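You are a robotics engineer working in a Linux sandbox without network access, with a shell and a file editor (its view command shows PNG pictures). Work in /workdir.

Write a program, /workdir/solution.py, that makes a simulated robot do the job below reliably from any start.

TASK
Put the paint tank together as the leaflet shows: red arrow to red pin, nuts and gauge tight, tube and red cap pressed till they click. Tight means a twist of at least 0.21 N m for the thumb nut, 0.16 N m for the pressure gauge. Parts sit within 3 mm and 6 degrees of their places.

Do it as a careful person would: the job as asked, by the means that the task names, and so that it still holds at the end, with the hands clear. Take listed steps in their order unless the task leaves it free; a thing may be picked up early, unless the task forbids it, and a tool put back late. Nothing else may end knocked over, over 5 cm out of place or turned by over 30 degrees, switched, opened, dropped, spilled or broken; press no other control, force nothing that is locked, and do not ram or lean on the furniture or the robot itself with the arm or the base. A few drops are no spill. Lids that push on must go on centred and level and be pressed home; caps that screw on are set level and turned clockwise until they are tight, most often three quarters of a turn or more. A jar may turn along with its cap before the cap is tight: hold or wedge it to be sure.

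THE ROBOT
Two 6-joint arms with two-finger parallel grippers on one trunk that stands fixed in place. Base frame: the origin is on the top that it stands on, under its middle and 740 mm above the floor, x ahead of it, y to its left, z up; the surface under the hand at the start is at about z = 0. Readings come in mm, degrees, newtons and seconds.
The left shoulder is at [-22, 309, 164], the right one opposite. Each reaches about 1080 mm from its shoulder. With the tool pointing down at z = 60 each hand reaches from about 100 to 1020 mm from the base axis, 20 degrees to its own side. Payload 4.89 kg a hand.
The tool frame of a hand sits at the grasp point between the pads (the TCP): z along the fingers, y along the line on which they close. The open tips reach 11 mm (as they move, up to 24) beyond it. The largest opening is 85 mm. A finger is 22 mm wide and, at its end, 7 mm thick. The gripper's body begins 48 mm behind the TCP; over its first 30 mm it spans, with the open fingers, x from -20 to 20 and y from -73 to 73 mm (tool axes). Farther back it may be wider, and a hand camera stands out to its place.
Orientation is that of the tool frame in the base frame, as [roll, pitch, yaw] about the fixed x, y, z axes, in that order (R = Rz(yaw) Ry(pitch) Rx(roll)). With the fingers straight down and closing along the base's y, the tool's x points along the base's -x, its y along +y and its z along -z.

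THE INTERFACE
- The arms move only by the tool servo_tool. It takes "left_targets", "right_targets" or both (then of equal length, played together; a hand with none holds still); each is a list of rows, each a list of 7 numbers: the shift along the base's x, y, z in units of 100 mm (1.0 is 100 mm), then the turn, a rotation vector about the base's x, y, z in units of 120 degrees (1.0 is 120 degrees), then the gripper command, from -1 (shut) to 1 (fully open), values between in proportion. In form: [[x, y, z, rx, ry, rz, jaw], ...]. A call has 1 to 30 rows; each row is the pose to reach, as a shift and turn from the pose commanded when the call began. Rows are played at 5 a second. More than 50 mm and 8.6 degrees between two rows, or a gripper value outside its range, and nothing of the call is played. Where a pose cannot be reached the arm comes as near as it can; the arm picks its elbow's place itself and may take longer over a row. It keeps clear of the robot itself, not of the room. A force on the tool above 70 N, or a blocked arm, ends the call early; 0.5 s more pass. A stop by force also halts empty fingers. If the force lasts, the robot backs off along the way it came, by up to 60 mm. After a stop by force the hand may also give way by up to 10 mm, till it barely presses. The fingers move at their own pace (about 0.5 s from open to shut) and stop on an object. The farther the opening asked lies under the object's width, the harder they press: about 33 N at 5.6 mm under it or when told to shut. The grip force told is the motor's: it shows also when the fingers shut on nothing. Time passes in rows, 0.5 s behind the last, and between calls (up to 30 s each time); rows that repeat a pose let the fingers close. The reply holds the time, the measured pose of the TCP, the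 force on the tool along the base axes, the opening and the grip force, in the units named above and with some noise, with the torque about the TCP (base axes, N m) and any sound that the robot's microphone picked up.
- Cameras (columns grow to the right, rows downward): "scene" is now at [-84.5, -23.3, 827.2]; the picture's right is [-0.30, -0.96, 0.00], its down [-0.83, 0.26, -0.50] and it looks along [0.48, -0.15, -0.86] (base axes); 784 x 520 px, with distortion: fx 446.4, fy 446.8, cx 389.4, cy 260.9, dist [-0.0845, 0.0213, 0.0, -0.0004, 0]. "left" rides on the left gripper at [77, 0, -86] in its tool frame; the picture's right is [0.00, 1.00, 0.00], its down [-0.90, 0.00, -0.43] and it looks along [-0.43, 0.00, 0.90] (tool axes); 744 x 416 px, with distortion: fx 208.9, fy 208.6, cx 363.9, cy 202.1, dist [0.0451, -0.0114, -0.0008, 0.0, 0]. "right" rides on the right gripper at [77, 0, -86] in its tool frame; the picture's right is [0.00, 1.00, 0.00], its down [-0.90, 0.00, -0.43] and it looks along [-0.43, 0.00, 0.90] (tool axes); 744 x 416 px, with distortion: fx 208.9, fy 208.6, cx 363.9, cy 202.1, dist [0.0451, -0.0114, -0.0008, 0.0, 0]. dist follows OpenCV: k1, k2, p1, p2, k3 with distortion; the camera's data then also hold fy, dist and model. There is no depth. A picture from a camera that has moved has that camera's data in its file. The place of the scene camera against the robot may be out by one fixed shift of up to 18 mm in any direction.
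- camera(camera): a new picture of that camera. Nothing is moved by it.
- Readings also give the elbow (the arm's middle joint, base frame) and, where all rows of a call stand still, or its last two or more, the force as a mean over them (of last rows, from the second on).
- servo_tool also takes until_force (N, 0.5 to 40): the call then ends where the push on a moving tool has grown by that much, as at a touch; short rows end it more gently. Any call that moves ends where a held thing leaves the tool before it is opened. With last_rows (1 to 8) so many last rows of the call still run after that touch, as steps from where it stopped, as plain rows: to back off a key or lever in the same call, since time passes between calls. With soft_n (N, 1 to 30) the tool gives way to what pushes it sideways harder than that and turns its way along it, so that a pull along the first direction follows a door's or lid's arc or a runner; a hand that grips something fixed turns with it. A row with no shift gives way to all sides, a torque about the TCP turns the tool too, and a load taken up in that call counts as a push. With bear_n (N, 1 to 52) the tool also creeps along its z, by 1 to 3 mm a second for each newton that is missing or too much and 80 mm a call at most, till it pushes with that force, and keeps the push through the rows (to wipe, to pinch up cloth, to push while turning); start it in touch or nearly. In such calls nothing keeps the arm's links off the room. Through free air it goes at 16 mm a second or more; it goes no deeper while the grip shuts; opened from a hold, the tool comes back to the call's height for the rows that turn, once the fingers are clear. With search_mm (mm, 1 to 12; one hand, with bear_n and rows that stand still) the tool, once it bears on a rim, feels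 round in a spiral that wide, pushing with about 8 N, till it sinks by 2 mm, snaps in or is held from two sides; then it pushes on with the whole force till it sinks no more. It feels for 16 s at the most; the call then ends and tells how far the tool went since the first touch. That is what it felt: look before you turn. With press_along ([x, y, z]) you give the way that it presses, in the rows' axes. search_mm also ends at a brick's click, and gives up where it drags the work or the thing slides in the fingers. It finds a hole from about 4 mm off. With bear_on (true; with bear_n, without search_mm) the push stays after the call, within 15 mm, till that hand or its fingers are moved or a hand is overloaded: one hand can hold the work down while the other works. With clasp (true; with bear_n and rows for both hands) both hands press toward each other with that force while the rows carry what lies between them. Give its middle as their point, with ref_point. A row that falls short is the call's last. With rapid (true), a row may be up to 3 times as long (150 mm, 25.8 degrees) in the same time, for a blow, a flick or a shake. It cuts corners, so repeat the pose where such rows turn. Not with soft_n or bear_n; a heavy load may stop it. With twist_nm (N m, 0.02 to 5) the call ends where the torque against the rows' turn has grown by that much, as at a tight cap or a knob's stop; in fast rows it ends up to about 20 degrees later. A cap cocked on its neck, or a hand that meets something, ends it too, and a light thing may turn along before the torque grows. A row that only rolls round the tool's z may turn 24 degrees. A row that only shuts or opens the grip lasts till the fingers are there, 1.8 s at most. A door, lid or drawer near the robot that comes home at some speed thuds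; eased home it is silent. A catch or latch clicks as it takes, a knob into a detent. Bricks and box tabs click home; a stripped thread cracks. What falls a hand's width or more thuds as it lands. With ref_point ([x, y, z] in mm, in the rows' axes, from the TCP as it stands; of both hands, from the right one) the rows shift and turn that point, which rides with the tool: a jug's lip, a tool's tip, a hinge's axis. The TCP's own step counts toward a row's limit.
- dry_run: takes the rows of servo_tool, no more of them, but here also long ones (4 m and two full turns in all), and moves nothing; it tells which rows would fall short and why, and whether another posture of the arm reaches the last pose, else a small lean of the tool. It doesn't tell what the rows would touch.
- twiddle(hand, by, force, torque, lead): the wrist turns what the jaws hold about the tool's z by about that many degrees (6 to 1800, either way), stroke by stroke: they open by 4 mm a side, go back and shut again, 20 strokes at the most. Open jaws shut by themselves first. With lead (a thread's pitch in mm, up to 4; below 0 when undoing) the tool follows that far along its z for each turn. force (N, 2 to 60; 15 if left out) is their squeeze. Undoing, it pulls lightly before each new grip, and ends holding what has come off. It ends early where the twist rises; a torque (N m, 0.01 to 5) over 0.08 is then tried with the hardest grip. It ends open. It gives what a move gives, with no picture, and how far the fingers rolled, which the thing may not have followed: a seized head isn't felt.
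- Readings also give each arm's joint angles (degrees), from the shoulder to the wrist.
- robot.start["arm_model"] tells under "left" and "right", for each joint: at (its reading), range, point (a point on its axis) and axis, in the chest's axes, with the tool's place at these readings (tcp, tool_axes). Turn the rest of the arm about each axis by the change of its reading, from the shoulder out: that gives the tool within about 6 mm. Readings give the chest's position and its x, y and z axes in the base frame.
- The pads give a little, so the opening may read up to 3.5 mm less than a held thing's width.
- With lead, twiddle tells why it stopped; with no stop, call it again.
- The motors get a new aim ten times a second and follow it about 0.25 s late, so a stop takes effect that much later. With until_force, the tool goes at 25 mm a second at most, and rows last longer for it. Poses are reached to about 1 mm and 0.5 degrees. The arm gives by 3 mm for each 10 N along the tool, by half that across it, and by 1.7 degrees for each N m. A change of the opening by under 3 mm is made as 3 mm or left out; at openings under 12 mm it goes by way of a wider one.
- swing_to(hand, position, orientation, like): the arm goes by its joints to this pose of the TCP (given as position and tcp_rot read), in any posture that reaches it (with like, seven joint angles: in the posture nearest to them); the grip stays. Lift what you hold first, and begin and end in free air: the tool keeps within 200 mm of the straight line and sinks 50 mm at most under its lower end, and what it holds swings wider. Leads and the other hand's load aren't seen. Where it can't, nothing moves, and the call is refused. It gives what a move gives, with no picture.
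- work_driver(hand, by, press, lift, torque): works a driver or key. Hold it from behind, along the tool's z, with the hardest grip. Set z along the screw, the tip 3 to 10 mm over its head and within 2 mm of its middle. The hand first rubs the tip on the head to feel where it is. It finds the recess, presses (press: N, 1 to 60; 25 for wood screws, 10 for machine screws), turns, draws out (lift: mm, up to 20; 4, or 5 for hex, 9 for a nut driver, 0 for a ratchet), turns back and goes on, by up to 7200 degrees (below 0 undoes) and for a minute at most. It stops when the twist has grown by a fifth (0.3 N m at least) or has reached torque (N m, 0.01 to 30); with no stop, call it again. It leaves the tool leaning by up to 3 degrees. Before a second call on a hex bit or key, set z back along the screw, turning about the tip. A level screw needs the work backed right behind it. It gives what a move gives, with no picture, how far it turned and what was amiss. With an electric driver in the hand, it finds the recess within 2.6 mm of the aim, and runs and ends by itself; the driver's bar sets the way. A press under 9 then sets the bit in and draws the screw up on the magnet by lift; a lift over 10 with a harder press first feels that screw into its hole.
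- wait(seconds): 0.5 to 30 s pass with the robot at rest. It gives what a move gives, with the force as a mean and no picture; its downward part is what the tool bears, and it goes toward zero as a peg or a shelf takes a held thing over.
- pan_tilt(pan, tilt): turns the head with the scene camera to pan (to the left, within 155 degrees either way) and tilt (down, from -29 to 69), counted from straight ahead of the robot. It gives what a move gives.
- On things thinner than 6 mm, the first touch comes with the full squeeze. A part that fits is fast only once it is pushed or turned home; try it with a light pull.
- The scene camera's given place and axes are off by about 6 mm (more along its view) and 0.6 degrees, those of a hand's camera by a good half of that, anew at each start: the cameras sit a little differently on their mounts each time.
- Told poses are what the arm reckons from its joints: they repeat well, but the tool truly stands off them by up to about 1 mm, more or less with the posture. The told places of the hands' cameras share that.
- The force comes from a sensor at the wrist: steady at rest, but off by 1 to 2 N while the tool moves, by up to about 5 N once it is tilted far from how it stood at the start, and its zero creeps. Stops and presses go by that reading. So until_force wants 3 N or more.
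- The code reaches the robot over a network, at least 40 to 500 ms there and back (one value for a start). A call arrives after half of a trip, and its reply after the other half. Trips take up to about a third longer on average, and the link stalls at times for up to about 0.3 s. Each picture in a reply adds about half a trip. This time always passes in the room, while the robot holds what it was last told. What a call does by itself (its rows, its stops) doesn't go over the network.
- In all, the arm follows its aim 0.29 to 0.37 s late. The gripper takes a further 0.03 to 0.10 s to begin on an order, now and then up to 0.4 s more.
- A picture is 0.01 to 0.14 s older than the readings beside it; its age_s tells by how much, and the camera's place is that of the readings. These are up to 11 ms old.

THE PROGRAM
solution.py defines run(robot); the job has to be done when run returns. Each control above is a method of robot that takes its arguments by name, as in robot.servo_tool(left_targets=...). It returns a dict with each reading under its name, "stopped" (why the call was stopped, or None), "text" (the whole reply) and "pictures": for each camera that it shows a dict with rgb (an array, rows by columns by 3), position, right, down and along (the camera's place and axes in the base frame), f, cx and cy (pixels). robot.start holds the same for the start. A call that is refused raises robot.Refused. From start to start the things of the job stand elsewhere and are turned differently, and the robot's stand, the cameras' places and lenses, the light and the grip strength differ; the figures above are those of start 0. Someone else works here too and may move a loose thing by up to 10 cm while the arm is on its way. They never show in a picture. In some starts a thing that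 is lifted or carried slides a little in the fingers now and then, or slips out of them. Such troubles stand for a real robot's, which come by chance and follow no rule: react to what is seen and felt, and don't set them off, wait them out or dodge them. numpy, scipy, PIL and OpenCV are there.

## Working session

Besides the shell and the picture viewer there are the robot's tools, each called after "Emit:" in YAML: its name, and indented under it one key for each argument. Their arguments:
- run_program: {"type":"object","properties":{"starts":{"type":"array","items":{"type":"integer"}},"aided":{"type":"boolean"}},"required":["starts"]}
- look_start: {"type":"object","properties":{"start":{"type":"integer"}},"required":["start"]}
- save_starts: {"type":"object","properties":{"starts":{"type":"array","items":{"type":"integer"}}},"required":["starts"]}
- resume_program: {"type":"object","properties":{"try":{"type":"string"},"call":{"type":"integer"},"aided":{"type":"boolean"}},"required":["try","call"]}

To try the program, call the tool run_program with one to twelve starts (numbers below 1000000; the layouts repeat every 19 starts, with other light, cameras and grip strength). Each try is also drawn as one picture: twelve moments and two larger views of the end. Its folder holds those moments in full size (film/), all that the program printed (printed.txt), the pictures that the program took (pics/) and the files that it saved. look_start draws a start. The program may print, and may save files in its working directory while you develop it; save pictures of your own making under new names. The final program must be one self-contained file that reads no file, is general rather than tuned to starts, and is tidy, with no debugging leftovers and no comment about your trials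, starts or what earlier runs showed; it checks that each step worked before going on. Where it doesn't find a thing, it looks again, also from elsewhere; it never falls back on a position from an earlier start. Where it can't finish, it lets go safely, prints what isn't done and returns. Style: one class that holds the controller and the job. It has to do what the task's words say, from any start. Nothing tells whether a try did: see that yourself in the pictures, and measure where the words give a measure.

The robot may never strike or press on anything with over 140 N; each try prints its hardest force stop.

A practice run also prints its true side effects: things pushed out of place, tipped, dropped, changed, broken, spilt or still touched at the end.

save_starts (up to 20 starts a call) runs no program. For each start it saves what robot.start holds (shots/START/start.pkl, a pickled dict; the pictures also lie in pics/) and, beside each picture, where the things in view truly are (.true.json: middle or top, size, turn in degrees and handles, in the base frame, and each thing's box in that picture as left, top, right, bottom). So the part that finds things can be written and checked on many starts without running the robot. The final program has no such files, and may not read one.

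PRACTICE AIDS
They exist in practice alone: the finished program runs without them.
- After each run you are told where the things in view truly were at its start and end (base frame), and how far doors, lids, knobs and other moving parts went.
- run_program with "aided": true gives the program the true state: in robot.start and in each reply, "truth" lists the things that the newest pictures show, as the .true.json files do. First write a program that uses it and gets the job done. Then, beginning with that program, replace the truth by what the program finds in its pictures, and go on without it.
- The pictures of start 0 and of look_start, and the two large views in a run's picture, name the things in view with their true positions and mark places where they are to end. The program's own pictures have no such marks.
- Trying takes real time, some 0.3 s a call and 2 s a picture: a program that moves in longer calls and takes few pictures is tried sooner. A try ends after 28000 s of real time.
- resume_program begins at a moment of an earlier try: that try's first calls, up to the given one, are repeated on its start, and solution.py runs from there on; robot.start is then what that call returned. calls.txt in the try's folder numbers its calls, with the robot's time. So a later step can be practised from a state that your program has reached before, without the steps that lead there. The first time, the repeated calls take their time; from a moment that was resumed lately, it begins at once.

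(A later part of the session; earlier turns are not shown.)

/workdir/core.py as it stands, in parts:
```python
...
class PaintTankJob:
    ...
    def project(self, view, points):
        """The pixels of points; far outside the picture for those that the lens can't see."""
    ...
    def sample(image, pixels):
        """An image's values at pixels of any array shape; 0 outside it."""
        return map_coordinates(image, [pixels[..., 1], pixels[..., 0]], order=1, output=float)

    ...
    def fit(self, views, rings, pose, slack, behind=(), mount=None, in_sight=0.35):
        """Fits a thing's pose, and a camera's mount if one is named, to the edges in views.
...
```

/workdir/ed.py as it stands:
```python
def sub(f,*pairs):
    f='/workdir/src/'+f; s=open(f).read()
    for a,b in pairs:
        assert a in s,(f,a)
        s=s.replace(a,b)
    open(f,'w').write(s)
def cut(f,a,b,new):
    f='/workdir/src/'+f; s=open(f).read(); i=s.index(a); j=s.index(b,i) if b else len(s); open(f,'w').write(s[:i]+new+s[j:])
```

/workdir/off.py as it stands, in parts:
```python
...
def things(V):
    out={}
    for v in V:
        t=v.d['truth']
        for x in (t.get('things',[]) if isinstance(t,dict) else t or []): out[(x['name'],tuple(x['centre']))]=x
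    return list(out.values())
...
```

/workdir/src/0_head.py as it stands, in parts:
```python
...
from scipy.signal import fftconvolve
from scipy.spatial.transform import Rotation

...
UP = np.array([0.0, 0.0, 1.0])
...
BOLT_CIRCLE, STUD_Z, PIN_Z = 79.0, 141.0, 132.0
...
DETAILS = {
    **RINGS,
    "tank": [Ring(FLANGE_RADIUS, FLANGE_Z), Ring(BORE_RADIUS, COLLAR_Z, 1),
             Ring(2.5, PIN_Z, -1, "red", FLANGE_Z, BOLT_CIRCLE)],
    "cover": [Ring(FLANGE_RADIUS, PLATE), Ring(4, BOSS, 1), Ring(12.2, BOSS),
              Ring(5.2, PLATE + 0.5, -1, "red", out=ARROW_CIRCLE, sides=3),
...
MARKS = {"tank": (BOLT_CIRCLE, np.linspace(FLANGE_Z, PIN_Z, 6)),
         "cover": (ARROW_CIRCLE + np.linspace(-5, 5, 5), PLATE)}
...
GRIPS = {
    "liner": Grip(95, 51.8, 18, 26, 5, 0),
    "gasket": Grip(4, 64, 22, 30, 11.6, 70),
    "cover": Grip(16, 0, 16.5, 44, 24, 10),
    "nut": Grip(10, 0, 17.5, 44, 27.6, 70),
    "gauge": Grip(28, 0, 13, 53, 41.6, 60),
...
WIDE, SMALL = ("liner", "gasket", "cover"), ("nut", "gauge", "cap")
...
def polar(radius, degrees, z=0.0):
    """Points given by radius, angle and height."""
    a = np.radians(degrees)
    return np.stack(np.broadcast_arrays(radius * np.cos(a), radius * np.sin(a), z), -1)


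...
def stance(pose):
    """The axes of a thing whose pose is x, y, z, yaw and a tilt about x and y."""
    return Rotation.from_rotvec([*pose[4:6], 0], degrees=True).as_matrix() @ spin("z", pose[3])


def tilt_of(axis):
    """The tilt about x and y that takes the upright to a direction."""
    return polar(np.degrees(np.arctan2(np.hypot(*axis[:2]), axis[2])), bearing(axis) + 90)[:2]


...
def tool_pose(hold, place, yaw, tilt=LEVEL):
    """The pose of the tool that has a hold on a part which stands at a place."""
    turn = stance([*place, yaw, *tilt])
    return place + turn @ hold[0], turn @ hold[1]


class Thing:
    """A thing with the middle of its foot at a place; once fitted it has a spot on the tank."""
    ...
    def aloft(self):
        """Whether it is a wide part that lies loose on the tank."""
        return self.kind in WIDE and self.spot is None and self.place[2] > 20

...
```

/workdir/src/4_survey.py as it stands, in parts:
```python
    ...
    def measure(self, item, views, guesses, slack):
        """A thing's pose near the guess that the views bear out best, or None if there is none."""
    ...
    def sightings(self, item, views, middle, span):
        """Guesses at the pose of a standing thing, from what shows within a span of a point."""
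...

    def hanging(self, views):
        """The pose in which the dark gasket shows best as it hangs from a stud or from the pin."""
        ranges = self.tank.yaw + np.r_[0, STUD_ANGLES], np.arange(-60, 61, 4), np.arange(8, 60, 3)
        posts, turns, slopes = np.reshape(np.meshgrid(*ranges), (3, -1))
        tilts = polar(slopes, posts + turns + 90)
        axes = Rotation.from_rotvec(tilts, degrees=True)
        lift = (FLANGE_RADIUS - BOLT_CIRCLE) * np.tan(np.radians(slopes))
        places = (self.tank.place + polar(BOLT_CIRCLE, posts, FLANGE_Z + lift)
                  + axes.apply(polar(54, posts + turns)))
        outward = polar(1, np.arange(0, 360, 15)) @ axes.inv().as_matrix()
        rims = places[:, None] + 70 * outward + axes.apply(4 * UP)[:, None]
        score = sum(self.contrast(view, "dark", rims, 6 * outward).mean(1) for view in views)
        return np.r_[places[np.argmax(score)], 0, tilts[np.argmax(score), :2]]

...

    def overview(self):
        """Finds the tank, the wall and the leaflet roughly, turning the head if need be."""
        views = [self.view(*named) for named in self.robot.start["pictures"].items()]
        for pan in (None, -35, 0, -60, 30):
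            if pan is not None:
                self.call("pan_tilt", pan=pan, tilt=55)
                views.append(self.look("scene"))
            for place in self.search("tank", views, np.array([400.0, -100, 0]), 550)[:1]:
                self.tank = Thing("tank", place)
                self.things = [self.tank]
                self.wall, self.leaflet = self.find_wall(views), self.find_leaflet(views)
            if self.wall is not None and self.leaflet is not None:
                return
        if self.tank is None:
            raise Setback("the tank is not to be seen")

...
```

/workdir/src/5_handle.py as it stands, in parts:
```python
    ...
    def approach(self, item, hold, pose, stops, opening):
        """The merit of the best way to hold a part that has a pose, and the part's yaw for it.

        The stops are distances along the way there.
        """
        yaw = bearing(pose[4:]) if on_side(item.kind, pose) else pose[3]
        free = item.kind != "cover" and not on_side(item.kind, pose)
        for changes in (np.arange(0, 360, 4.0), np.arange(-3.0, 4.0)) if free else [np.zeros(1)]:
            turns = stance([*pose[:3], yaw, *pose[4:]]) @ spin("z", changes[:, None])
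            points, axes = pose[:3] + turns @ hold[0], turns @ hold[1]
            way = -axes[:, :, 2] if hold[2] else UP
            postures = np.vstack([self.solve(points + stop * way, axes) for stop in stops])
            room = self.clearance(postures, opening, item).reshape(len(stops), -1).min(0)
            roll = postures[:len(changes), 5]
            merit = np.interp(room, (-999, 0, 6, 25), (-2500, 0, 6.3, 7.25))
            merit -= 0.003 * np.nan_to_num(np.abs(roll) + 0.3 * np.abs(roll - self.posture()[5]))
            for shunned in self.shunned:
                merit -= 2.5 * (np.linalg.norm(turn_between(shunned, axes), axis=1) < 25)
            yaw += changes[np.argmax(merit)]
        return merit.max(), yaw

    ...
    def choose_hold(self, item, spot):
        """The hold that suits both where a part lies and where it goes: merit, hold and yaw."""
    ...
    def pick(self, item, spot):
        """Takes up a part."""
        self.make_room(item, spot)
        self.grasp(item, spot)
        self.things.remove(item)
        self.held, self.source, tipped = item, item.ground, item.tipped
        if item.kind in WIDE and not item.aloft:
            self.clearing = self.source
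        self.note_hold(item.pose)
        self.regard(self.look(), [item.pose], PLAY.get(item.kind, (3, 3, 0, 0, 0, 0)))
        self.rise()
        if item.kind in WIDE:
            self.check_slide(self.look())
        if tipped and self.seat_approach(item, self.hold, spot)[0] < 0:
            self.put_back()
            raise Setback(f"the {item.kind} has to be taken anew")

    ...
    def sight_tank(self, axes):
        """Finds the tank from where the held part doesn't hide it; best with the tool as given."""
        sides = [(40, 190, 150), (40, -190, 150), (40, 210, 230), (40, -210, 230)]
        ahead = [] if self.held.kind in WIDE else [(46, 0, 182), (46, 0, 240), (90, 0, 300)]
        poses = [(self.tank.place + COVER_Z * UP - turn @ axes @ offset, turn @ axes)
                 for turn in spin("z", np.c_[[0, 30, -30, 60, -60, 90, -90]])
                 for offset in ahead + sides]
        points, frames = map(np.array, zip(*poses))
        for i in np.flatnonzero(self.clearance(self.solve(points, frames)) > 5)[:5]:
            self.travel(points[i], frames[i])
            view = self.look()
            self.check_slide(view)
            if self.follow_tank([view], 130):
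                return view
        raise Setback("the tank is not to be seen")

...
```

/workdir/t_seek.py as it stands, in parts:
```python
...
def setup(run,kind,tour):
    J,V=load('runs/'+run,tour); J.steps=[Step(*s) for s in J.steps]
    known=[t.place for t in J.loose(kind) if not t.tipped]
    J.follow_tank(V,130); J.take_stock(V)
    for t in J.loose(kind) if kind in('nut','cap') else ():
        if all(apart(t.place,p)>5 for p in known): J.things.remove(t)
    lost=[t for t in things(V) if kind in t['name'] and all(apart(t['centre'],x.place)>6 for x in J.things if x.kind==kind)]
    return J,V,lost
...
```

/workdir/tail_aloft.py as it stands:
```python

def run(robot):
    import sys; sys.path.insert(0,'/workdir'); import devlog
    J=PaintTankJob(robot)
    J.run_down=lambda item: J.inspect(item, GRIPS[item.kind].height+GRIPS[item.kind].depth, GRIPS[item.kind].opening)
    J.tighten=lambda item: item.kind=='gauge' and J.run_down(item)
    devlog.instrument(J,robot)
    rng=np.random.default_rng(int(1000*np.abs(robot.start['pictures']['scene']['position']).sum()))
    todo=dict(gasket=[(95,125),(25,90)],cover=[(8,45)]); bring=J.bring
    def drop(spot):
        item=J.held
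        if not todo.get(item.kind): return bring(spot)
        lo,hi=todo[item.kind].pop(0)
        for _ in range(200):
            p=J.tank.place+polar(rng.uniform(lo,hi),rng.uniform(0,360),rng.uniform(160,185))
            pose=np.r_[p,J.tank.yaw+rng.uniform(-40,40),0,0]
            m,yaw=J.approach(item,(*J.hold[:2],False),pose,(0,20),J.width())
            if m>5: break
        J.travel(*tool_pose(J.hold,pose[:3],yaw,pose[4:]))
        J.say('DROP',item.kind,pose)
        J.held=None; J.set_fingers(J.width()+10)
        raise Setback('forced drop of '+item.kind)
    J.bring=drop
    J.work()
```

View /workdir/pics/a.png

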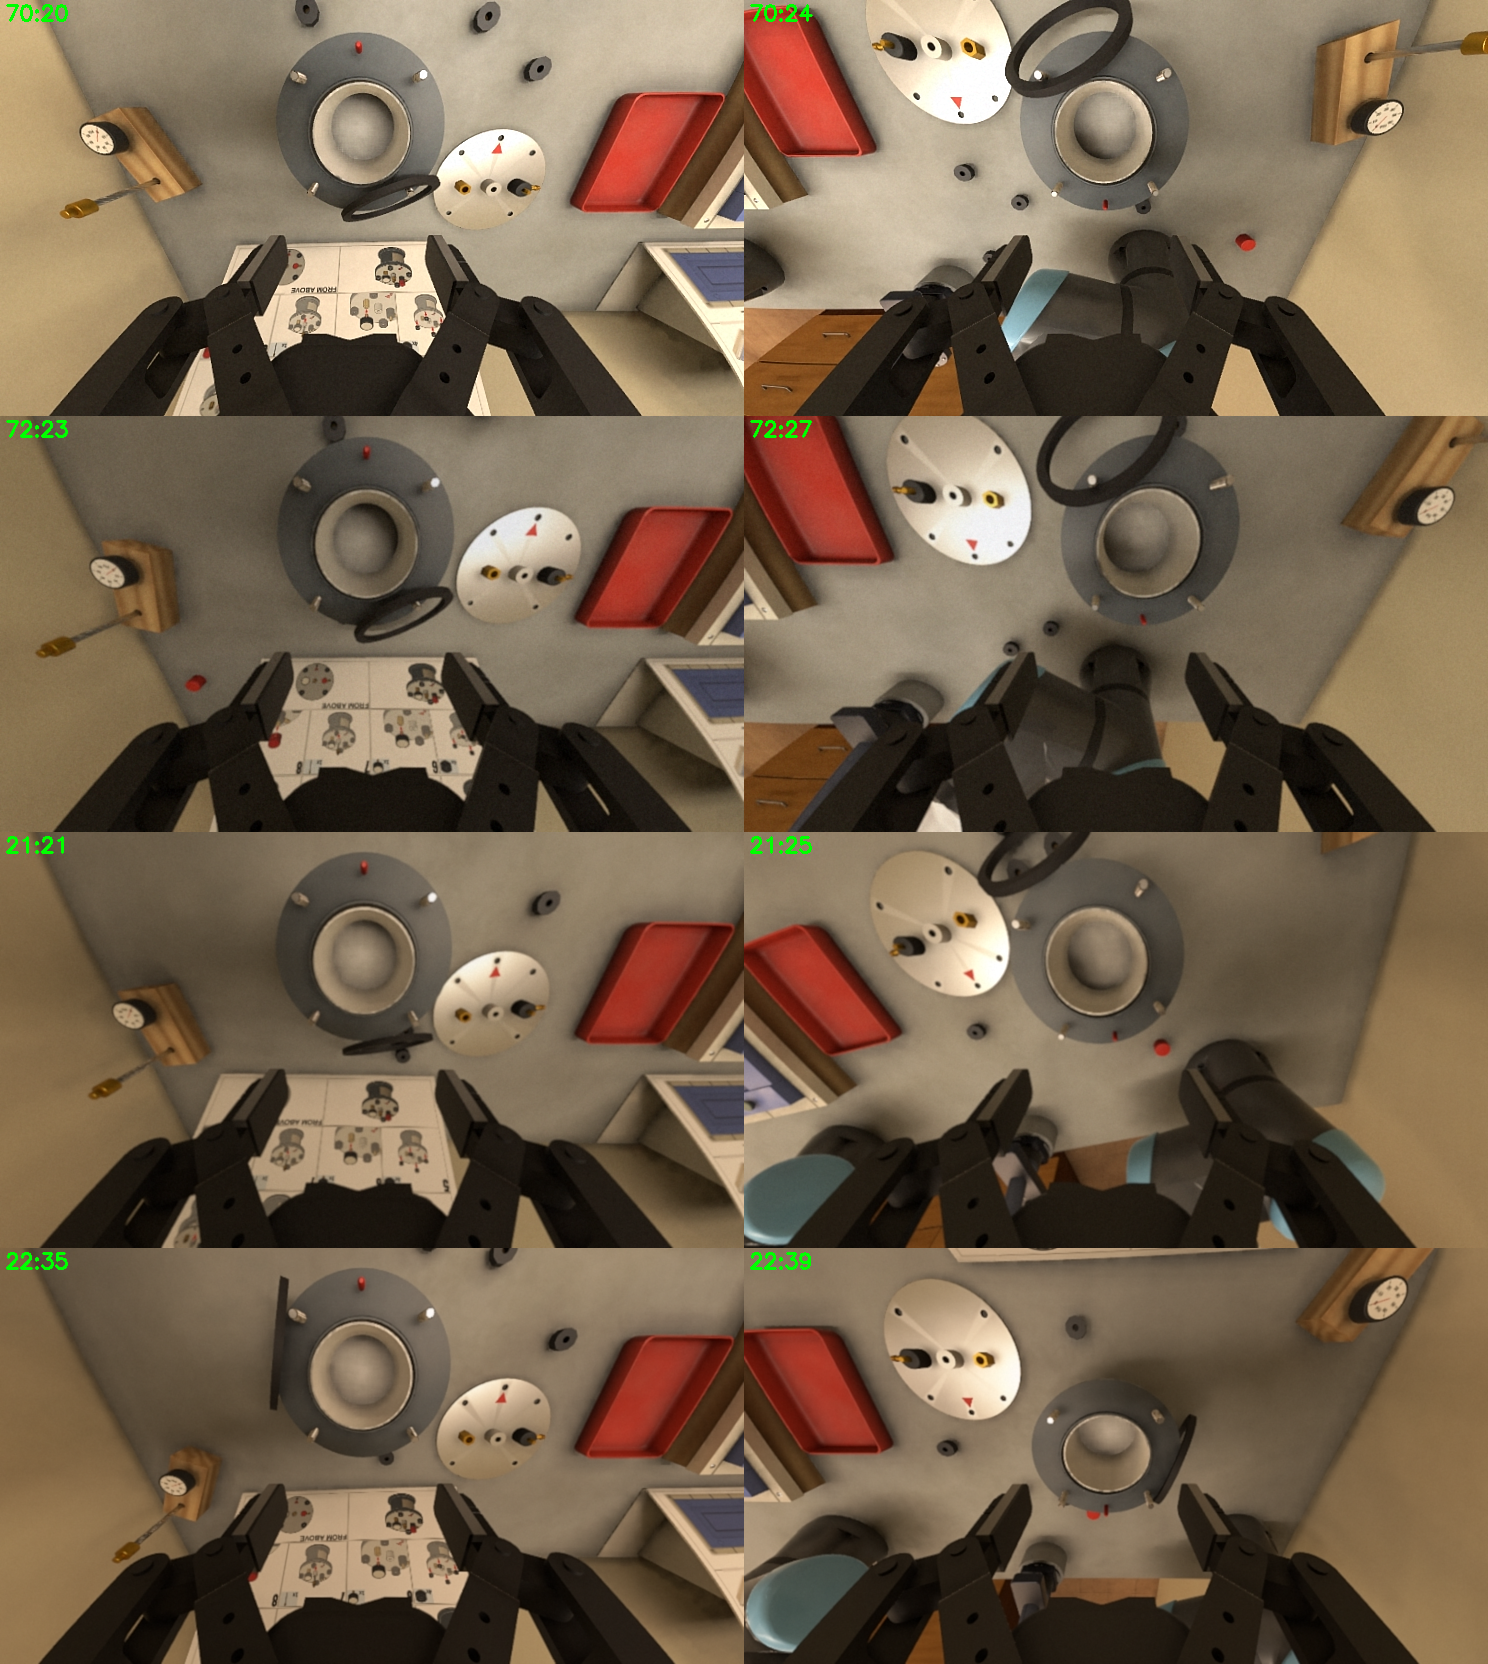

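```bash
cd /workdir && python - <<'EOF'
from ed import *
cut('4_survey.py','    def hanging(self','    def overview','''    def dark_rings(self, views):
        """Poses of the gasket at any tilt: rings through the space that most views show dark."""
        space = self.tank.place + np.mgrid[-320:320:5, -320:320:5, 0:180:5].reshape(3, -1).T
        votes, radius = 0.0, GRIPS["gasket"].out
        for view in views:
            thin = cv2.morphologyEx(view.dark, cv2.MORPH_TOPHAT, np.ones((25, 25)))
            votes += self.sample(view.free * np.where(thin > 0.3, 1, -1), self.project(view, space))
        cloud = space[np.argsort(-votes)[:1500]]
        first, *others = self.chance.choice(cloud, (3, 50000))
        a, b = others - first
        normals = np.cross(a, b)
        areas = np.linalg.norm(normals, axis=1, keepdims=True) + 1e-9
        spokes = np.cross((a * a).sum(1)[:, None] * b - (b * b).sum(1)[:, None] * a,
                          normals) / areas ** 2 / 2
        fitting = np.abs(np.linalg.norm(spokes, axis=1) - radius) < 2
        axes = (normals / areas * np.where(normals[:, 2:] < 0, -1, 1))[fitting]
        poses = [np.r_[middle - 4 * axis, 0, tilt_of(axis)]
                 for middle, axis in zip((first + spokes)[fitting], axes)]
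        rim, tree = polar(radius, np.arange(0, 360, 10), 4), KDTree(cloud)
        return sorted(poses, key=lambda pose: np.minimum(
            tree.query(pose[:3] + rim @ stance(pose).T)[0], 8).sum())[:3]

    def seek_aloft(self, kind, views):
        """Looks for a wide part that has fallen onto or against the tank; true if it is found."""
        item = Thing(kind, self.tank.place)
        guesses = self.dark_rings(views) if kind == "gasket" else list(
            self.sightings(item, views, self.tank.place + STUD_Z * UP, 100))
        pose = self.measure(item, views, guesses, (5, 5, 5, 2 * (kind in MARKS), 4, 4))
        if pose is not None:
            item.pose = pose
            self.things.append(item)
        return pose is not None

''')
sub('0_head.py',('from scipy.spatial.transform','from scipy.spatial import KDTree\nfrom scipy.spatial.transform'),
('"""Whether it is a wide part that lies loose on the tank."""','"""Whether it is a wide part that lies loose on the tank or leans against it."""'))
sub('5_handle.py',
('''            merit -= 0.003 * np.nan''','''            merit -= 40 * np.maximum(np.abs(axes[:, 2, 1]) - 0.25, 0)
            merit -= 0.003 * np.nan'''),
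('''        self.held, self.source, tipped = item, item.ground, item.tipped
        if item.kind in WIDE and not item.aloft:
''','''        self.held, tipped = item, item.tipped
        self.source = self.clearing if item.aloft else item.ground
        if item.kind in WIDE:
'''))
EOF
./mk.sh tail_dev.py
cat > t_hang.py <<'EOF'
from t_seek import *
import time
def tours(run):
    L=open(f'runs/{run}/log.txt').read().split('\n')
    for i,l in enumerate(L):
        if l.startswith(("seek_aloft","seek_fallen")) and not L[i-2].startswith('seek_aloft'):
            t=[]
            for x in L[i-1::-1]:
                if x.startswith('recover'): break
                if " view " in x and 'look_from' in x: t.append(int(x.split()[1]))
            yield l.split("'")[1],sorted(t)[:8]
if __name__=='__main__':
  for run in sys.argv[1:]:
    for kind,tour in list(tours(run))[:7]:
        if kind not in WIDE: continue
        J,V,lost=setup(run,kind,tour); t=time.time()
        G=J.dark_rings(V) if kind=='gasket' else []; dt=time.time()-t
        S=[J.fit(V,DETAILS[kind],g,(5,5,5,0,4,4),J.things) for g in G]
        print(run,kind,tour[0],[(t['centre'],t['tilt']) for t in lost],'%.1fs'%dt,[((p[:3]+4*stance(p)[:,2]).round().tolist(),round(np.hypot(*p[4:])),round(s,2)) for p,s in S])
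        if J.seek_aloft(kind,V):
            it=J.things[-1]; m,hold,yaw=J.choose_hold(it,(0,0)); p,a=tool_pose(hold,it.place,yaw,it.tilt); print('   hold',round(m,1),p.round(),a[:,2].round(2),a[:,1].round(2),hold[2])
EOF
for r in 038_start70 038_start72 038_start21 038_start22 037_start70; do OMP_NUM_THREADS=1 python t_hang.py $r > /tmp/h_$r.txt 2>&1 & done; wait; cat /tmp/h_*.txt
```

```text
037_start70 gasket 20 [([403.0, -255.0, 87.0], 41)] 1.9s [([402.0, -256.0, 87.0], 41, np.float64(0.97)), ([402.0, -256.0, 87.0], 41, np.float64(0.97)), ([402.0, -256.0, 87.0], 41, np.float64(0.97))]
   hold 6.5 [ 374. -194.   90.] [-0.4 -0.5 -0.8] [-0.6  0.8 -0.2] False
037_start70 gasket 28 [([403.0, -255.0, 87.0], 41)] 0.6s [([402.0, -256.0, 87.0], 41, np.float64(0.97)), ([402.0, -256.0, 87.0], 41, np.float64(0.97)), ([402.0, -256.0, 87.0], 41, np.float64(0.97))]
   hold 6.4 [ 461. -284.  104.] [-0.4 -0.5 -0.8] [-0.8  0.6 -0. ] False
037_start70 gasket 36 [([403.0, -255.0, 87.0], 41)] 1.7s [([402.0, -256.0, 87.0], 41, np.float64(0.98)), ([402.0, -256.0, 87.0], 41, np.float64(0.98)), ([402.0, -256.0, 87.0], 41, np.float64(0.98))]
   hold 6.4 [ 374. -194.   89.] [-0.4 -0.5 -0.8] [-0.6  0.8 -0.2] False
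037_start70 gasket 44 [([403.0, -255.0, 87.0], 41)] 2.2s [([402.0, -256.0, 87.0], 41, np.float64(0.96)), ([402.0, -256.0, 87.0], 41, np.float64(0.96)), ([402.0, -256.0, 87.0], 41, np.float64(0.96))]
   hold 6.4 [ 374. -194.   90.] [-0.4 -0.5 -0.8] [-0.6  0.8 -0.2] False
037_start70 gasket 52 [([403.0, -255.0, 87.0], 41)] 2.0s [([402.0, -256.0, 87.0], 41, np.float64(0.95)), ([402.0, -256.0, 87.0], 41, np.float64(0.95)), ([402.0, -256.0, 87.0], 41, np.float64(0.95))]
   hold 6.4 [ 374. -194.   90.] [-0.4 -0.5 -0.8] [-0.6  0.8 -0.2] False
037_start70 gasket 60 [([403.0, -255.0, 87.0], 41)] 2.4s [([402.0, -256.0, 86.0], 41, np.float64(0.94)), ([402.0, -256.0, 86.0], 41, np.float64(0.94)), ([402.0, -256.0, 86.0], 41, np.float64(0.94))]
   hold 6.3 [ 461. -285.  103.] [-0.4 -0.5 -0.8] [-0.8  0.6 -0. ] False
037_start70 gasket 68 [([403.0, -255.0, 87.0], 41)] 2.2s [([402.0, -256.0, 87.0], 41, np.float64(0.96)), ([402.0, -256.0, 87.0], 41, np.float64(0.96)), ([402.0, -256.0, 87.0], 41, np.float64(0.96))]
   hold 6.3 [ 461. -284.  104.] [-0.4 -0.5 -0.8] [-0.8  0.6  0. ] False
038_start21 gasket 21 [([456.0, -209.0, 59.0], 55)] 1.9s [([456.0, -208.0, 59.0], 55, np.float64(0.88)), ([456.0, -208.0, 59.0], 55, np.float64(0.88)), ([456.0, -208.0, 59.0], 55, np.float64(0.88))]
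   hold 5.4 [ 450. -148.   91.] [-0.7 -0.1 -0.7] [-0.4  0.9  0.2] False
038_start21 gasket 29 [([456.0, -209.0, 59.0], 55)] 1.9s [([457.0, -208.0, 58.0], 55, np.float64(0.95)), ([457.0, -208.0, 58.0], 55, np.float64(0.95)), ([457.0, -208.0, 58.0], 55, np.float64(0.94))]
   hold 5.4 [ 451. -148.   91.] [-0.7 -0.1 -0.7] [-0.4  0.9  0.2] False
038_start21 gasket 37 [([456.0, -209.0, 59.0], 55)] 2.8s [([456.0, -208.0, 59.0], 55, np.float64(0.93)), ([456.0, -208.0, 59.0], 55, np.float64(0.93)), ([456.0, -208.0, 59.0], 55, np.float64(0.93))]
   hold 5.4 [ 450. -148.   92.] [-0.7 -0.1 -0.7] [-0.4  0.9  0.2] False
038_start21 gasket 45 [([456.0, -209.0, 59.0], 55)] 2.3s [([457.0, -208.0, 58.0], 55, np.float64(0.93)), ([457.0, -208.0, 58.0], 55, np.float64(0.93)), ([457.0, -208.0, 58.0], 55, np.float64(0.93))]
   hold 5.4 [ 451. -148.   91.] [-0.7 -0.1 -0.7] [-0.4  0.9  0.2] False
038_start21 gasket 53 [([456.0, -209.0, 59.0], 55)] 2.3s [([456.0, -208.0, 59.0], 55, np.float64(0.87)), ([456.0, -208.0, 59.0], 55, np.float64(0.87)), ([456.0, -208.0, 59.0], 55, np.float64(0.87))]
   hold 5.4 [ 450. -148.   91.] [-0.7 -0.1 -0.7] [-0.4  0.9  0.2] False
038_start21 gasket 64 [([456.0, -209.0, 59.0], 55)] 1.7s [([456.0, -208.0, 59.0], 55, np.float64(0.87)), ([456.0, -208.0, 59.0], 55, np.float64(0.87)), ([456.0, -208.0, 59.0], 55, np.float64(0.87))]
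   hold 5.3 [ 451. -148.   91.] [-0.7 -0.1 -0.7] [-0.4  0.9  0.2] False
038_start21 gasket 72 [([456.0, -209.0, 59.0], 55)] 1.0s [([456.0, -208.0, 59.0], 55, np.float64(0.95)), ([456.0, -208.0, 59.0], 55, np.float64(0.94)), ([456.0, -208.0, 59.0], 55, np.float64(0.95))]
   hold 5.3 [ 450. -148.   91.] [-0.7 -0.1 -0.7] [-0.4  0.9  0.2] False
038_start22 liner 14 [([390.0, -383.0, 55.0], 5)] 0.0s []
038_start22 gasket 35 [([300.0, -244.0, 67.0], 71)] 0.9s [([300.0, -244.0, 67.0], 72, np.float64(0.82)), ([300.0, -244.0, 67.0], 72, np.float64(0.82)), ([300.0, -244.0, 67.0], 72, np.float64(0.82))]
   hold 4.1 [ 356. -279.   89.] [ 0.2  0.6 -0.8] [-1.   0.2 -0.1] False
038_start22 gasket 43 [([300.0, -244.0, 67.0], 71)] 1.7s [([300.0, -244.0, 68.0], 71, np.float64(0.92)), ([300.0, -244.0, 68.0], 71, np.float64(0.92)), ([300.0, -244.0, 68.0], 71, np.float64(0.92))]
   hold 4.1 [ 356. -279.   90.] [ 0.2  0.6 -0.8] [-1.   0.2 -0.1] False
038_start22 gasket 51 [([300.0, -244.0, 67.0], 71)] 1.9s [([300.0, -244.0, 67.0], 71, np.float64(0.81)), ([300.0, -244.0, 67.0], 71, np.float64(0.81)), ([300.0, -244.0, 67.0], 71, np.float64(0.81))]
   hold 4.1 [ 355. -279.   90.] [ 0.2  0.6 -0.8] [-1.   0.3 -0.1] False
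038_start22 gasket 59 [([300.0, -244.0, 67.0], 71)] 1.6s [([300.0, -244.0, 67.0], 71, np.float64(0.89)), ([300.0, -244.0, 67.0], 71, np.float64(0.89)), ([300.0, -244.0, 67.0], 71, np.float64(0.89))]
   hold 4.2 [ 356. -279.   90.] [ 0.2  0.6 -0.8] [-1.   0.2 -0.1] False
038_start22 gasket 67 [([300.0, -244.0, 67.0], 71)] 1.8s [([300.0, -244.0, 67.0], 72, np.float64(0.93)), ([300.0, -244.0, 67.0], 72, np.float64(0.93)), ([300.0, -244.0, 67.0], 72, np.float64(0.93))]
   hold 4.2 [ 356. -279.   89.] [ 0.2  0.6 -0.8] [-1.   0.2 -0.1] False
038_start22 gasket 75 [([300.0, -244.0, 67.0], 71)] 1.0s [([300.0, -244.0, 67.0], 71, np.float64(0.88)), ([300.0, -244.0, 67.0], 71, np.float64(0.88)), ([300.0, -244.0, 67.0], 71, np.float64(0.89))]
   hold 4.2 [ 356. -279.   90.] [ 0.2  0.6 -0.8] [-1.   0.3 -0.1] False
038_start70 gasket 20 [([417.0, -305.0, 89.0], 53)] 0.9s [([416.0, -306.0, 89.0], 53, np.float64(0.96)), ([416.0, -306.0, 89.0], 53, np.float64(0.96)), ([416.0, -306.0, 89.0], 53, np.float64(0.96))]
   hold 6.5 [ 418. -238.   87.] [-0.7 -0.3 -0.6] [-0.2  0.9 -0.2] False
038_start70 gasket 28 [([417.0, -305.0, 89.0], 53)] 1.7s [([416.0, -306.0, 89.0], 53, np.float64(0.97)), ([416.0, -306.0, 89.0], 53, np.float64(0.97)), ([416.0, -306.0, 89.0], 53, np.float64(0.97))]
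   hold 6.4 [ 418. -238.   86.] [-0.7 -0.3 -0.6] [-0.2  0.9 -0.2] False
038_start70 gasket 36 [([417.0, -305.0, 89.0], 53)] 1.8s [([416.0, -306.0, 89.0], 53, np.float64(0.97)), ([416.0, -306.0, 89.0], 53, np.float64(0.97)), ([416.0, -306.0, 89.0], 53, np.float64(0.97))]
   hold 6.4 [ 418. -238.   86.] [-0.7 -0.3 -0.6] [-0.2  0.9 -0.2] False
038_start70 gasket 44 [([417.0, -305.0, 89.0], 53)] 2.5s [([416.0, -306.0, 89.0], 53, np.float64(0.94)), ([416.0, -306.0, 89.0], 53, np.float64(0.94)), ([416.0, -306.0, 89.0], 53, np.float64(0.94))]
   hold 6.4 [ 418. -238.   87.] [-0.7 -0.3 -0.6] [-0.2  0.9 -0.2] False
038_start70 gasket 52 [([417.0, -305.0, 89.0], 53)] 2.7s [([416.0, -306.0, 90.0], 53, np.float64(0.95)), ([416.0, -306.0, 90.0], 53, np.float64(0.95)), ([416.0, -306.0, 90.0], 53, np.float64(0.95))]
   hold 6.4 [ 418. -238.   87.] [-0.7 -0.3 -0.6] [-0.2  0.9 -0.2] False
038_start70 gasket 60 [([417.0, -305.0, 89.0], 53)] 2.2s [([416.0, -306.0, 89.0], 53, np.float64(0.94)), ([416.0, -306.0, 89.0], 53, np.float64(0.94)), ([416.0, -306.0, 89.0], 53, np.float64(0.94))]
   hold 6.3 [ 418. -238.   87.] [-0.7 -0.3 -0.6] [-0.2  0.9 -0.2] False
038_start70 gasket 68 [([417.0, -305.0, 89.0], 53)] 2.8s [([416.0, -306.0, 89.0], 53, np.float64(0.97)), ([416.0, -306.0, 89.0], 53, np.float64(0.97)), ([416.0, -306.0, 89.0], 53, np.float64(0.97))]
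   hold 6.3 [ 418. -238.   87.] [-0.7 -0.3 -0.6] [-0.2  0.9 -0.2] False
038_start72 gasket 23 [([422.0, -394.0, 87.0], 47)] 1.8s [([421.0, -394.0, 87.0], 47, np.float64(0.96)), ([421.0, -394.0, 87.0], 47, np.float64(0.96)), ([421.0, -394.0, 87.0], 47, np.float64(0.96))]
   hold 6.5 [ 418. -326.   86.] [-0.6 -0.4 -0.7] [-0.3  0.9 -0.2] False
038_start72 gasket 31 [([422.0, -394.0, 87.0], 47)] 1.4s [([421.0, -394.0, 87.0], 47, np.float64(0.97)), ([421.0, -394.0, 87.0], 47, np.float64(0.97)), ([421.0, -394.0, 87.0], 47, np.float64(0.97))]
   hold 6.4 [ 418. -326.   86.] [-0.6 -0.4 -0.7] [-0.3  0.9 -0.2] False
038_start72 gasket 39 [([422.0, -394.0, 87.0], 47)] 2.2s [([421.0, -394.0, 87.0], 47, np.float64(0.97)), ([421.0, -394.0, 87.0], 47, np.float64(0.97)), ([421.0, -394.0, 87.0], 47, np.float64(0.97))]
   hold 6.5 [ 418. -326.   87.] [-0.6 -0.4 -0.7] [-0.3  0.9 -0.2] False
038_start72 gasket 47 [([422.0, -394.0, 87.0], 47)] 2.2s [([421.0, -394.0, 87.0], 47, np.float64(0.96)), ([421.0, -394.0, 87.0], 47, np.float64(0.96)), ([421.0, -394.0, 87.0], 47, np.float64(0.96))]
   hold 6.5 [ 418. -326.   87.] [-0.6 -0.4 -0.7] [-0.3  0.9 -0.2] False
038_start72 gasket 55 [([422.0, -394.0, 87.0], 47)] 2.8s [([421.0, -394.0, 87.0], 47, np.float64(0.97)), ([421.0, -394.0, 87.0], 47, np.float64(0.97)), ([421.0, -394.0, 87.0], 47, np.float64(0.97))]
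   hold 6.3 [ 418. -326.   87.] [-0.6 -0.4 -0.7] [-0.3  0.9 -0.2] False
038_start72 gasket 66 [([410.0, -466.0, 99.0], 58)] 1.8s [([409.0, -466.0, 99.0], 58, np.float64(0.87)), ([409.0, -466.0, 99.0], 58, np.float64(0.87)), ([409.0, -466.0, 99.0], 58, np.float64(0.87))]
   hold 4.3 [ 453. -414.   98.] [-0.7  0.1 -0.7] [ 0.4  0.9 -0.3] False
038_start72 gasket 74 [([410.0, -466.0, 99.0], 58)] 1.3s [([409.0, -466.0, 99.0], 58, np.float64(0.9)), ([409.0, -466.0, 99.0], 58, np.float64(0.9)), ([409.0, -466.0, 99.0], 58, np.float64(0.9))]
   hold 4.2 [ 453. -414.   98.] [-0.7  0.1 -0.7] [ 0.4  0.9 -0.3] False
```

```bash
cd /workdir && python - <<'EOF'
from ed import *
sub('5_handle.py',
('''        sides = [(40, 190, 150), (40, -190, 150), (40, 210, 230), (40, -210, 230)]
''','''        near = np.copysign(1, (self.tank.place - self.pose()[0])[:2] @ axes[:2, 1])
        sides = [(40, y * side, z) for y, z in ((190, 150), (210, 230)) for side in (near, -near)]
'''))
EOF
./mk.sh tail_aloft.py && python smoke.py; awk 'length>100' src/*.py; OMP_NUM_THREADS=1 timeout 570 python fake.py 13 15 2 3 2>&1 | tail -30
```

```text
smoke ok
13 views 8 lin 6/+0 gas 6/+0 cov 7/-0 nut 7/-0 nut 7/+0 nut 6/-0 nut 3/-45 gau 6/+5 tub 6/-0 cap 3/-50 tank [36.  0.] {'slide before nut', 'slide before gauge'} rows 2042 cpu 70
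15 views 8 lin 6/+0 gas 5/-25 cov 7/-0 nut 6/-15 nut 5/-25 nut 5/+10 nut 4/-40 gau 7/+0 tub 6/+5 cap 6/+5 tank [36.  0.] {'slide before nut'} rows 1968 cpu 48
 2 views 8 lin 6/-0 gas 7/+0 cov 7/-0 nut 7/-0 nut 6/+0 nut 5/+5 nut 5/+5 gau 6/+5 tub 5/-15 cap 4/-30 tank [0. 0.]  rows 1925 cpu 26
 3 views 8 lin 7/-0 gas 7/-0 cov 7/-0 nut 6/-10 nut 7/-0 nut 7/+0 nut 6/+0 gau 5/-15 tub 3/+25 cap 6/-10 tank [0. 0.]  rows 1939 cpu 22
```

Emit:
run_program:
  starts: [70,72,21,22]
  aided: true

```text
start 70: the program ran to its end; ended at 1029 s after 554 calls; force stops 0; side effects: none; picture: runs/039_start70/film.png
truly, at the start (base frame, mm): tank liner middle [447.0, -539.0, 51.0], turned -89.0 degrees; rubber gasket middle [287.0, -530.0, 4.0], turned -95.0 degrees; tank cover middle [425.0, -128.0, 20.0], turned -91.0 degrees; thumb nut middle [201.0, -188.0, 8.0], turned -179.0 degrees; thumb nut middle [77.0, -106.0, 8.0], turned 167.0 degrees; thumb nut middle [192.0, -411.0, 8.0], turned -142.0 degrees; thumb nut middle [257.0, -106.0, 8.0], turned -26.0 degrees; pressure gauge middle [338.0, -686.0, 49.0], turned -71.0 degrees; pickup tube middle [404.0, -664.0, 77.0], turned -71.0 degrees; regulator cap middle [111.0, -614.0, 10.0], turned -97.0 degrees; paint tank middle [328.0, -345.0, 71.0], turned -90.0 degrees; red scrap tray middle [378.0, 85.0, 14.0], turned -90.0 degrees; fitting block middle [371.0, -675.0, 20.0], turned -71.0 degrees; mangled spike middle [438.0, 260.0, 46.0], turned -90.0 degrees; leaflet middle [645.0, -388.0, 133.0], turned -89.0 degrees
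truly, at the end (base frame, mm): tank liner middle [352.0, -342.0, 63.0], turned -35.0 degrees; tank cover middle [354.0, -341.0, 140.0], turned -69.0 degrees; thumb nut middle [385.0, -268.0, 141.0], turned 163.0 degrees; thumb nut middle [426.0, -372.0, 141.0], turned 106.0 degrees; thumb nut middle [281.0, -310.0, 141.0], turned -98.0 degrees; thumb nut middle [323.0, -414.0, 141.0], turned -83.0 degrees; pressure gauge middle [371.0, -385.0, 161.0], turned 32.0 degrees; pickup tube middle [354.0, -341.0, 97.0], turned -65.0 degrees; regulator cap middle [337.0, -297.0, 158.0], turned -54.0 degrees; short shutter middle [348.0, 400.0, 67.0], turned -90.0 degrees; paint tank middle [354.0, -341.0, 71.0], turned -68.0 degrees; mangled spike middle [438.0, 260.0, 46.0], turned -90.0 degrees; leaflet middle [642.0, 400.0, 133.0], turned -90.0 degrees; mangled spike middle [258.0, 260.0, 46.0], turned -90.0 degrees
setback: forced drop of gasket
setback: forced drop of gasket
setback: the gasket is not where it was
setback: forced drop of cover
setback: the cover is not where it was
a view is left out: the arm has no room for a look
setback: the tank is not where it was slid to

start 72: the program ran to its end; ended at 1188 s after 635 calls; force stops 0; side effects: none; picture: runs/039_start72/film.png
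truly, at the start (base frame, mm): tank liner middle [466.0, -648.0, 51.0], turned -79.0 degrees; rubber gasket middle [189.0, -640.0, 4.0], turned -104.0 degrees; tank cover middle [379.0, -203.0, 20.0], turned -94.0 degrees; thumb nut middle [454.0, -482.0, 8.0], turned -61.0 degrees; thumb nut middle [132.0, -222.0, 8.0], turned 131.0 degrees; thumb nut middle [202.0, -482.0, 8.0], turned -46.0 degrees; thumb nut middle [176.0, -301.0, 8.0], turned 3.0 degrees; pressure gauge middle [368.0, -776.0, 49.0], turned -106.0 degrees; pickup tube middle [435.0, -795.0, 77.0], turned -106.0 degrees; regulator cap middle [605.0, -786.0, 10.0], turned 155.0 degrees; mangled spike middle [438.0, 160.0, 46.0], turned -90.0 degrees; red scrap tray middle [378.0, -15.0, 14.0], turned -90.0 degrees; mangled spike middle [258.0, 160.0, 46.0], turned -90.0 degrees; short shutter middle [348.0, 300.0, 67.0], turned -90.0 degrees; leaflet middle [642.0, 300.0, 133.0], turned -90.0 degrees; paint tank middle [328.0, -445.0, 71.0], turned -90.0 degrees
truly, at the end (base frame, mm): tank liner middle [326.0, -445.0, 63.0], turned -60.0 degrees; tank cover middle [328.0, -445.0, 140.0], turned -90.0 degrees; thumb nut middle [384.0, -501.0, 141.0], turned 80.0 degrees; thumb nut middle [272.0, -501.0, 141.0], turned 48.0 degrees; thumb nut middle [272.0, -389.0, 141.0], turned 116.0 degrees; thumb nut middle [384.0, -389.0, 141.0], turned -60.0 degrees; pressure gauge middle [328.0, -492.0, 161.0], turned 128.0 degrees; pickup tube middle [328.0, -445.0, 97.0], turned -75.0 degrees; regulator cap middle [328.0, -398.0, 158.0], turned 173.0 degrees; short shutter middle [348.0, 300.0, 67.0], turned -90.0 degrees; paint tank middle [328.0, -445.0, 71.0], turned -90.0 degrees
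setback: forced drop of gasket
setback: forced drop of gasket
setback: the gasket is not where it was
setback: the gasket is not where it was
setback: the gasket is not where it was
setback: forced drop of cover
setback: no cover is to be seen

start 21: the program ran to its end; ended at 911 s after 457 calls; force stops 0; side effects: none; picture: runs/039_start21/film.png
truly, at the start (base frame, mm): tank liner middle [455.0, -434.0, 51.0], turned -105.0 degrees; rubber gasket middle [303.0, -440.0, 4.0], turned -90.0 degrees; tank cover middle [415.0, -34.0, 20.0], turned -84.0 degrees; thumb nut middle [468.0, -225.0, 8.0], turned 163.0 degrees; thumb nut middle [499.0, -174.0, 8.0], turned -35.0 degrees; thumb nut middle [265.0, -3.0, 8.0], turned -1.0 degrees; thumb nut middle [451.0, -171.0, 8.0], turned 81.0 degrees; pressure gauge middle [407.0, -571.0, 49.0], turned -84.0 degrees; pickup tube middle [476.0, -563.0, 77.0], turned -84.0 degrees; regulator cap middle [152.0, -312.0, 10.0], turned -110.0 degrees; fitting block middle [442.0, -567.0, 20.0], turned -84.0 degrees; paint tank middle [328.0, -245.0, 71.0], turned -90.0 degrees; leaflet middle [649.0, -316.0, 133.0], turned -91.0 degrees; red scrap tray middle [378.0, 185.0, 14.0], turned -90.0 degrees
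truly, at the end (base frame, mm): tank liner middle [329.0, -244.0, 63.0], turned -71.0 degrees; rubber gasket middle [330.0, -245.0, 116.0], turned -155.0 degrees; tank cover middle [330.0, -245.0, 140.0], turned -89.0 degrees; thumb nut middle [272.0, -190.0, 141.0], turned -36.0 degrees; thumb nut middle [384.0, -189.0, 141.0], turned 12.0 degrees; thumb nut middle [273.0, -302.0, 141.0], turned -49.0 degrees; thumb nut middle [385.0, -301.0, 141.0], turned -147.0 degrees; pressure gauge middle [330.0, -292.0, 161.0], turned -38.0 degrees; pickup tube middle [330.0, -245.0, 97.0], turned -68.0 degrees; regulator cap middle [329.0, -198.0, 158.0], turned -144.0 degrees; short shutter middle [348.0, 500.0, 67.0], turned -90.0 degrees; mangled spike middle [438.0, 360.0, 46.0], turned -90.0 degrees; paint tank middle [329.0, -245.0, 71.0], turned -90.0 degrees; mangled spike middle [258.0, 360.0, 46.0], turned -90.0 degrees; leaflet middle [649.0, -316.0, 133.0], turned -91.0 degrees; leaflet middle [642.0, 500.0, 133.0], turned -90.0 degrees
setback: forced drop of gasket
setback: forced drop of gasket
setback: forced drop of cover

start 22: the program ran to its end; ended at 888 s after 490 calls; force stops 0; side effects: none; picture: runs/039_start22/film.png
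truly, at the start (base frame, mm): tank liner middle [460.0, -329.0, 51.0], turned -91.0 degrees; rubber gasket middle [275.0, -350.0, 4.0], turned 105.0 degrees; tank cover middle [433.0, 75.0, 20.0], turned -90.0 degrees; thumb nut middle [291.0, 131.0, 8.0], turned -131.0 degrees; thumb nut middle [181.0, -64.0, 8.0], turned 135.0 degrees; thumb nut middle [474.0, -104.0, 8.0], turned 87.0 degrees; thumb nut middle [197.0, 23.0, 8.0], turned -8.0 degrees; pressure gauge middle [492.0, -443.0, 49.0], turned -117.0 degrees; pickup tube middle [555.0, -475.0, 77.0], turned -117.0 degrees; regulator cap middle [147.0, -118.0, 10.0], turned -9.0 degrees; paint tank middle [328.0, -145.0, 71.0], turned -90.0 degrees; leaflet middle [644.0, -171.0, 133.0], turned -88.0 degrees; fitting block middle [523.0, -459.0, 20.0], turned -117.0 degrees
truly, at the end (base frame, mm): tank liner middle [329.0, -146.0, 63.0], turned 15.0 degrees; rubber gasket middle [328.0, -145.0, 116.0], turned -54.0 degrees; tank cover middle [330.0, -145.0, 140.0], turned -90.0 degrees; thumb nut middle [272.0, -201.0, 141.0], turned 176.0 degrees; thumb nut middle [384.0, -90.0, 141.0], turned 137.0 degrees; thumb nut middle [272.0, -90.0, 141.0], turned -36.0 degrees; thumb nut middle [384.0, -201.0, 141.0], turned -57.0 degrees; pressure gauge middle [330.0, -192.0, 161.0], turned -153.0 degrees; pickup tube middle [330.0, -145.0, 97.0], turned -102.0 degrees; regulator cap middle [330.0, -98.0, 158.0], turned -18.0 degrees; mangled spike middle [438.0, 460.0, 46.0], turned -90.0 degrees; mangled spike middle [258.0, 460.0, 46.0], turned -90.0 degrees; short shutter middle [348.0, 600.0, 67.0], turned -90.0 degrees; paint tank middle [328.0, -145.0, 71.0], turned -90.0 degrees
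setback: the liner has left the fingers
setback: forced drop of gasket
setback: forced drop of gasket
setback: forced drop of cover
```

```bash
cd /workdir; grep -n "tank', \|tank at\|!!\|^recover\|^pick\|DROP" runs/039_start70/log.txt | sed -E "s/\[\('[a-z ]{5}', [^t]*\), \(' tank/.. (' tank/" | awk '{l=$0; if (match(l,/\(. tank., [^)]*\)/)) {t=substr(l,RSTART,RLENGTH); if (t!=p) print substr(l,1,70), t; p=t} else print substr(l,1,160)}'
```

```text
4:      view 3 call 5 ['looks', 'look_from'] .. (' tank', [328.0, -345 (' tank', [328.0, -345.0], 0.0, -90.0, 0)
13:   [('tank', 327, -345), ('liner', 445, -539), ('cover', 424, -128), ('gasket', 286, -530), ('tube', 403, -664), ('gauge', 337, -686), ('nut', 256, -107), ('
14:pick ['liner', (0, 0)] call 28 t 48
15:   tank at [ 326.8 -345.     0. ] 180.0
39:pick ['gasket', (0, 0)] call 65 t 132
40:   tank at [ 326.9 -344.9    0. ] 180.1
48:DROP gasket [ 425.4 -297.8  184.2  211.     0.     0. ]
49:recover [1] call 80 t 162
59:   [('tank', 327, -345), ('liner', 327, -345), ('cover', 424, -128), ('tube', 403, -664), ('gauge', 337, -686), ('nut', 256, -107), ('nut', 191, -411), ('nut
62:pick ['gasket', (0, 0)] call 109 t 208
63:   tank at [ 326.8 -345.1    0. ] -180.0
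71:DROP gasket [ 409.5 -363.4  165.6 -211.7    0.     0. ]
72:recover [2] call 123 t 243
82:   [('tank', 327, -345), ('liner', 327, -345), ('cover', 424, -128), ('tube', 403, -665), ('gauge', 337, -686), ('nut', 200, -188), ('nut', 256, -107), ('nut
85:pick ['gasket', (0, 0)] call 152 t 287
86:   tank at [ 326.8 -345.1    0. ] -180.2
89:   !! pick Setback('the gasket is not where it was')
90:recover [3] call 156 t 313
100:   [('tank', 327, -345), ('liner', 327, -345), ('cover', 424, -128), ('tube', 403, -664), ('gauge', 336, -686), ('nut', 256, -107), ('nut', 200, -188), ('nu
103:pick ['gasket', (0, 0)] call 185 t 360
104:   tank at [ 326.8 -345.2    0. ] -180.1
125:pick ['cover', (0, 0)] call 213 t 425
126:   tank at [ 326.9 -345.1    0. ] 180.0
134:DROP cover [ 311.1 -303.2  169.6  193.1    0.     0. ]
135:recover [1] call 227 t 445
146:   [('tank', 327, -345), ('liner', 327, -345), ('gasket', 327, -345), ('tube', 403, -664), ('gauge', 337, -686), ('nut', 191, -411), ('nut', 256, -106), ('n
149:pick ['cover', (0, 0)] call 256 t 493
150:   tank at [ 326.9 -345.1    0. ] 180.0
153:   !! pick Setback('the cover is not where it was')
154:recover [2] call 260 t 512
163:   [('tank', 327, -345), ('liner', 327, -345), ('gasket', 327, -345), ('tube', 403, -664), ('gauge', 337, -686), ('nut', 191, -411), ('nut', 256, -107), ('n
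166:pick ['cover', (0, 0)] call 285 t 554
167:   tank at [ 326.8 -345.2    0. ] 536.5
187:pick ['nut', (79.0, 45.0)] call 311 t 604
188:   tank at [ 326.9 -345.     0. ] 539.7
205:pick ['nut', (79.0, 225.0)] call 337 t 643
206:   tank at [ 327.2 -344.8    0. ] 179.6
223:pick ['nut', (79.0, 135.0)] call 363 t 680
224:   tank at [ 327.2 -344.9    0. ] 179.8
241:pick ['nut', (79.0, 315.0)] call 389 t 718
244:      view 93 call 401 ['pick', 'make_room'] [(' tank', [354.0, -3 (' tank', [354.0, -341.0], 0.0, -68.0, 0)
246:   !! make_room Setback('the tank is not where it was slid to')
247:   !! pick Setback('the tank is not where it was slid to')
248:recover [1] call 401 t 758
258:   [('tank', 353, -341), ('liner', 353, -341), ('gasket', 353, -341), ('cover', 353, -341), ('nut', 322, -414), ('nut', 384, -268), ('nut', 426, -372), ('tu
259:pick ['nut', (79.0, 315.0)] call 430 t 805
260:   tank at [ 353.  -341.1    0. ] -158.0
282:pick ['gauge', (47.1, 90)] call 457 t 863
283:   tank at [ 352.9 -341.     0. ] -157.9
301:pick ['tube', (0, 0)] call 483 t 907
302:   tank at [ 352.4 -341.3    0. ] -159.1
327:pick ['cap', (47.1, -90)] call 518 t 967
328:   tank at [ 352.6 -341.2    0. ] -158.8
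```

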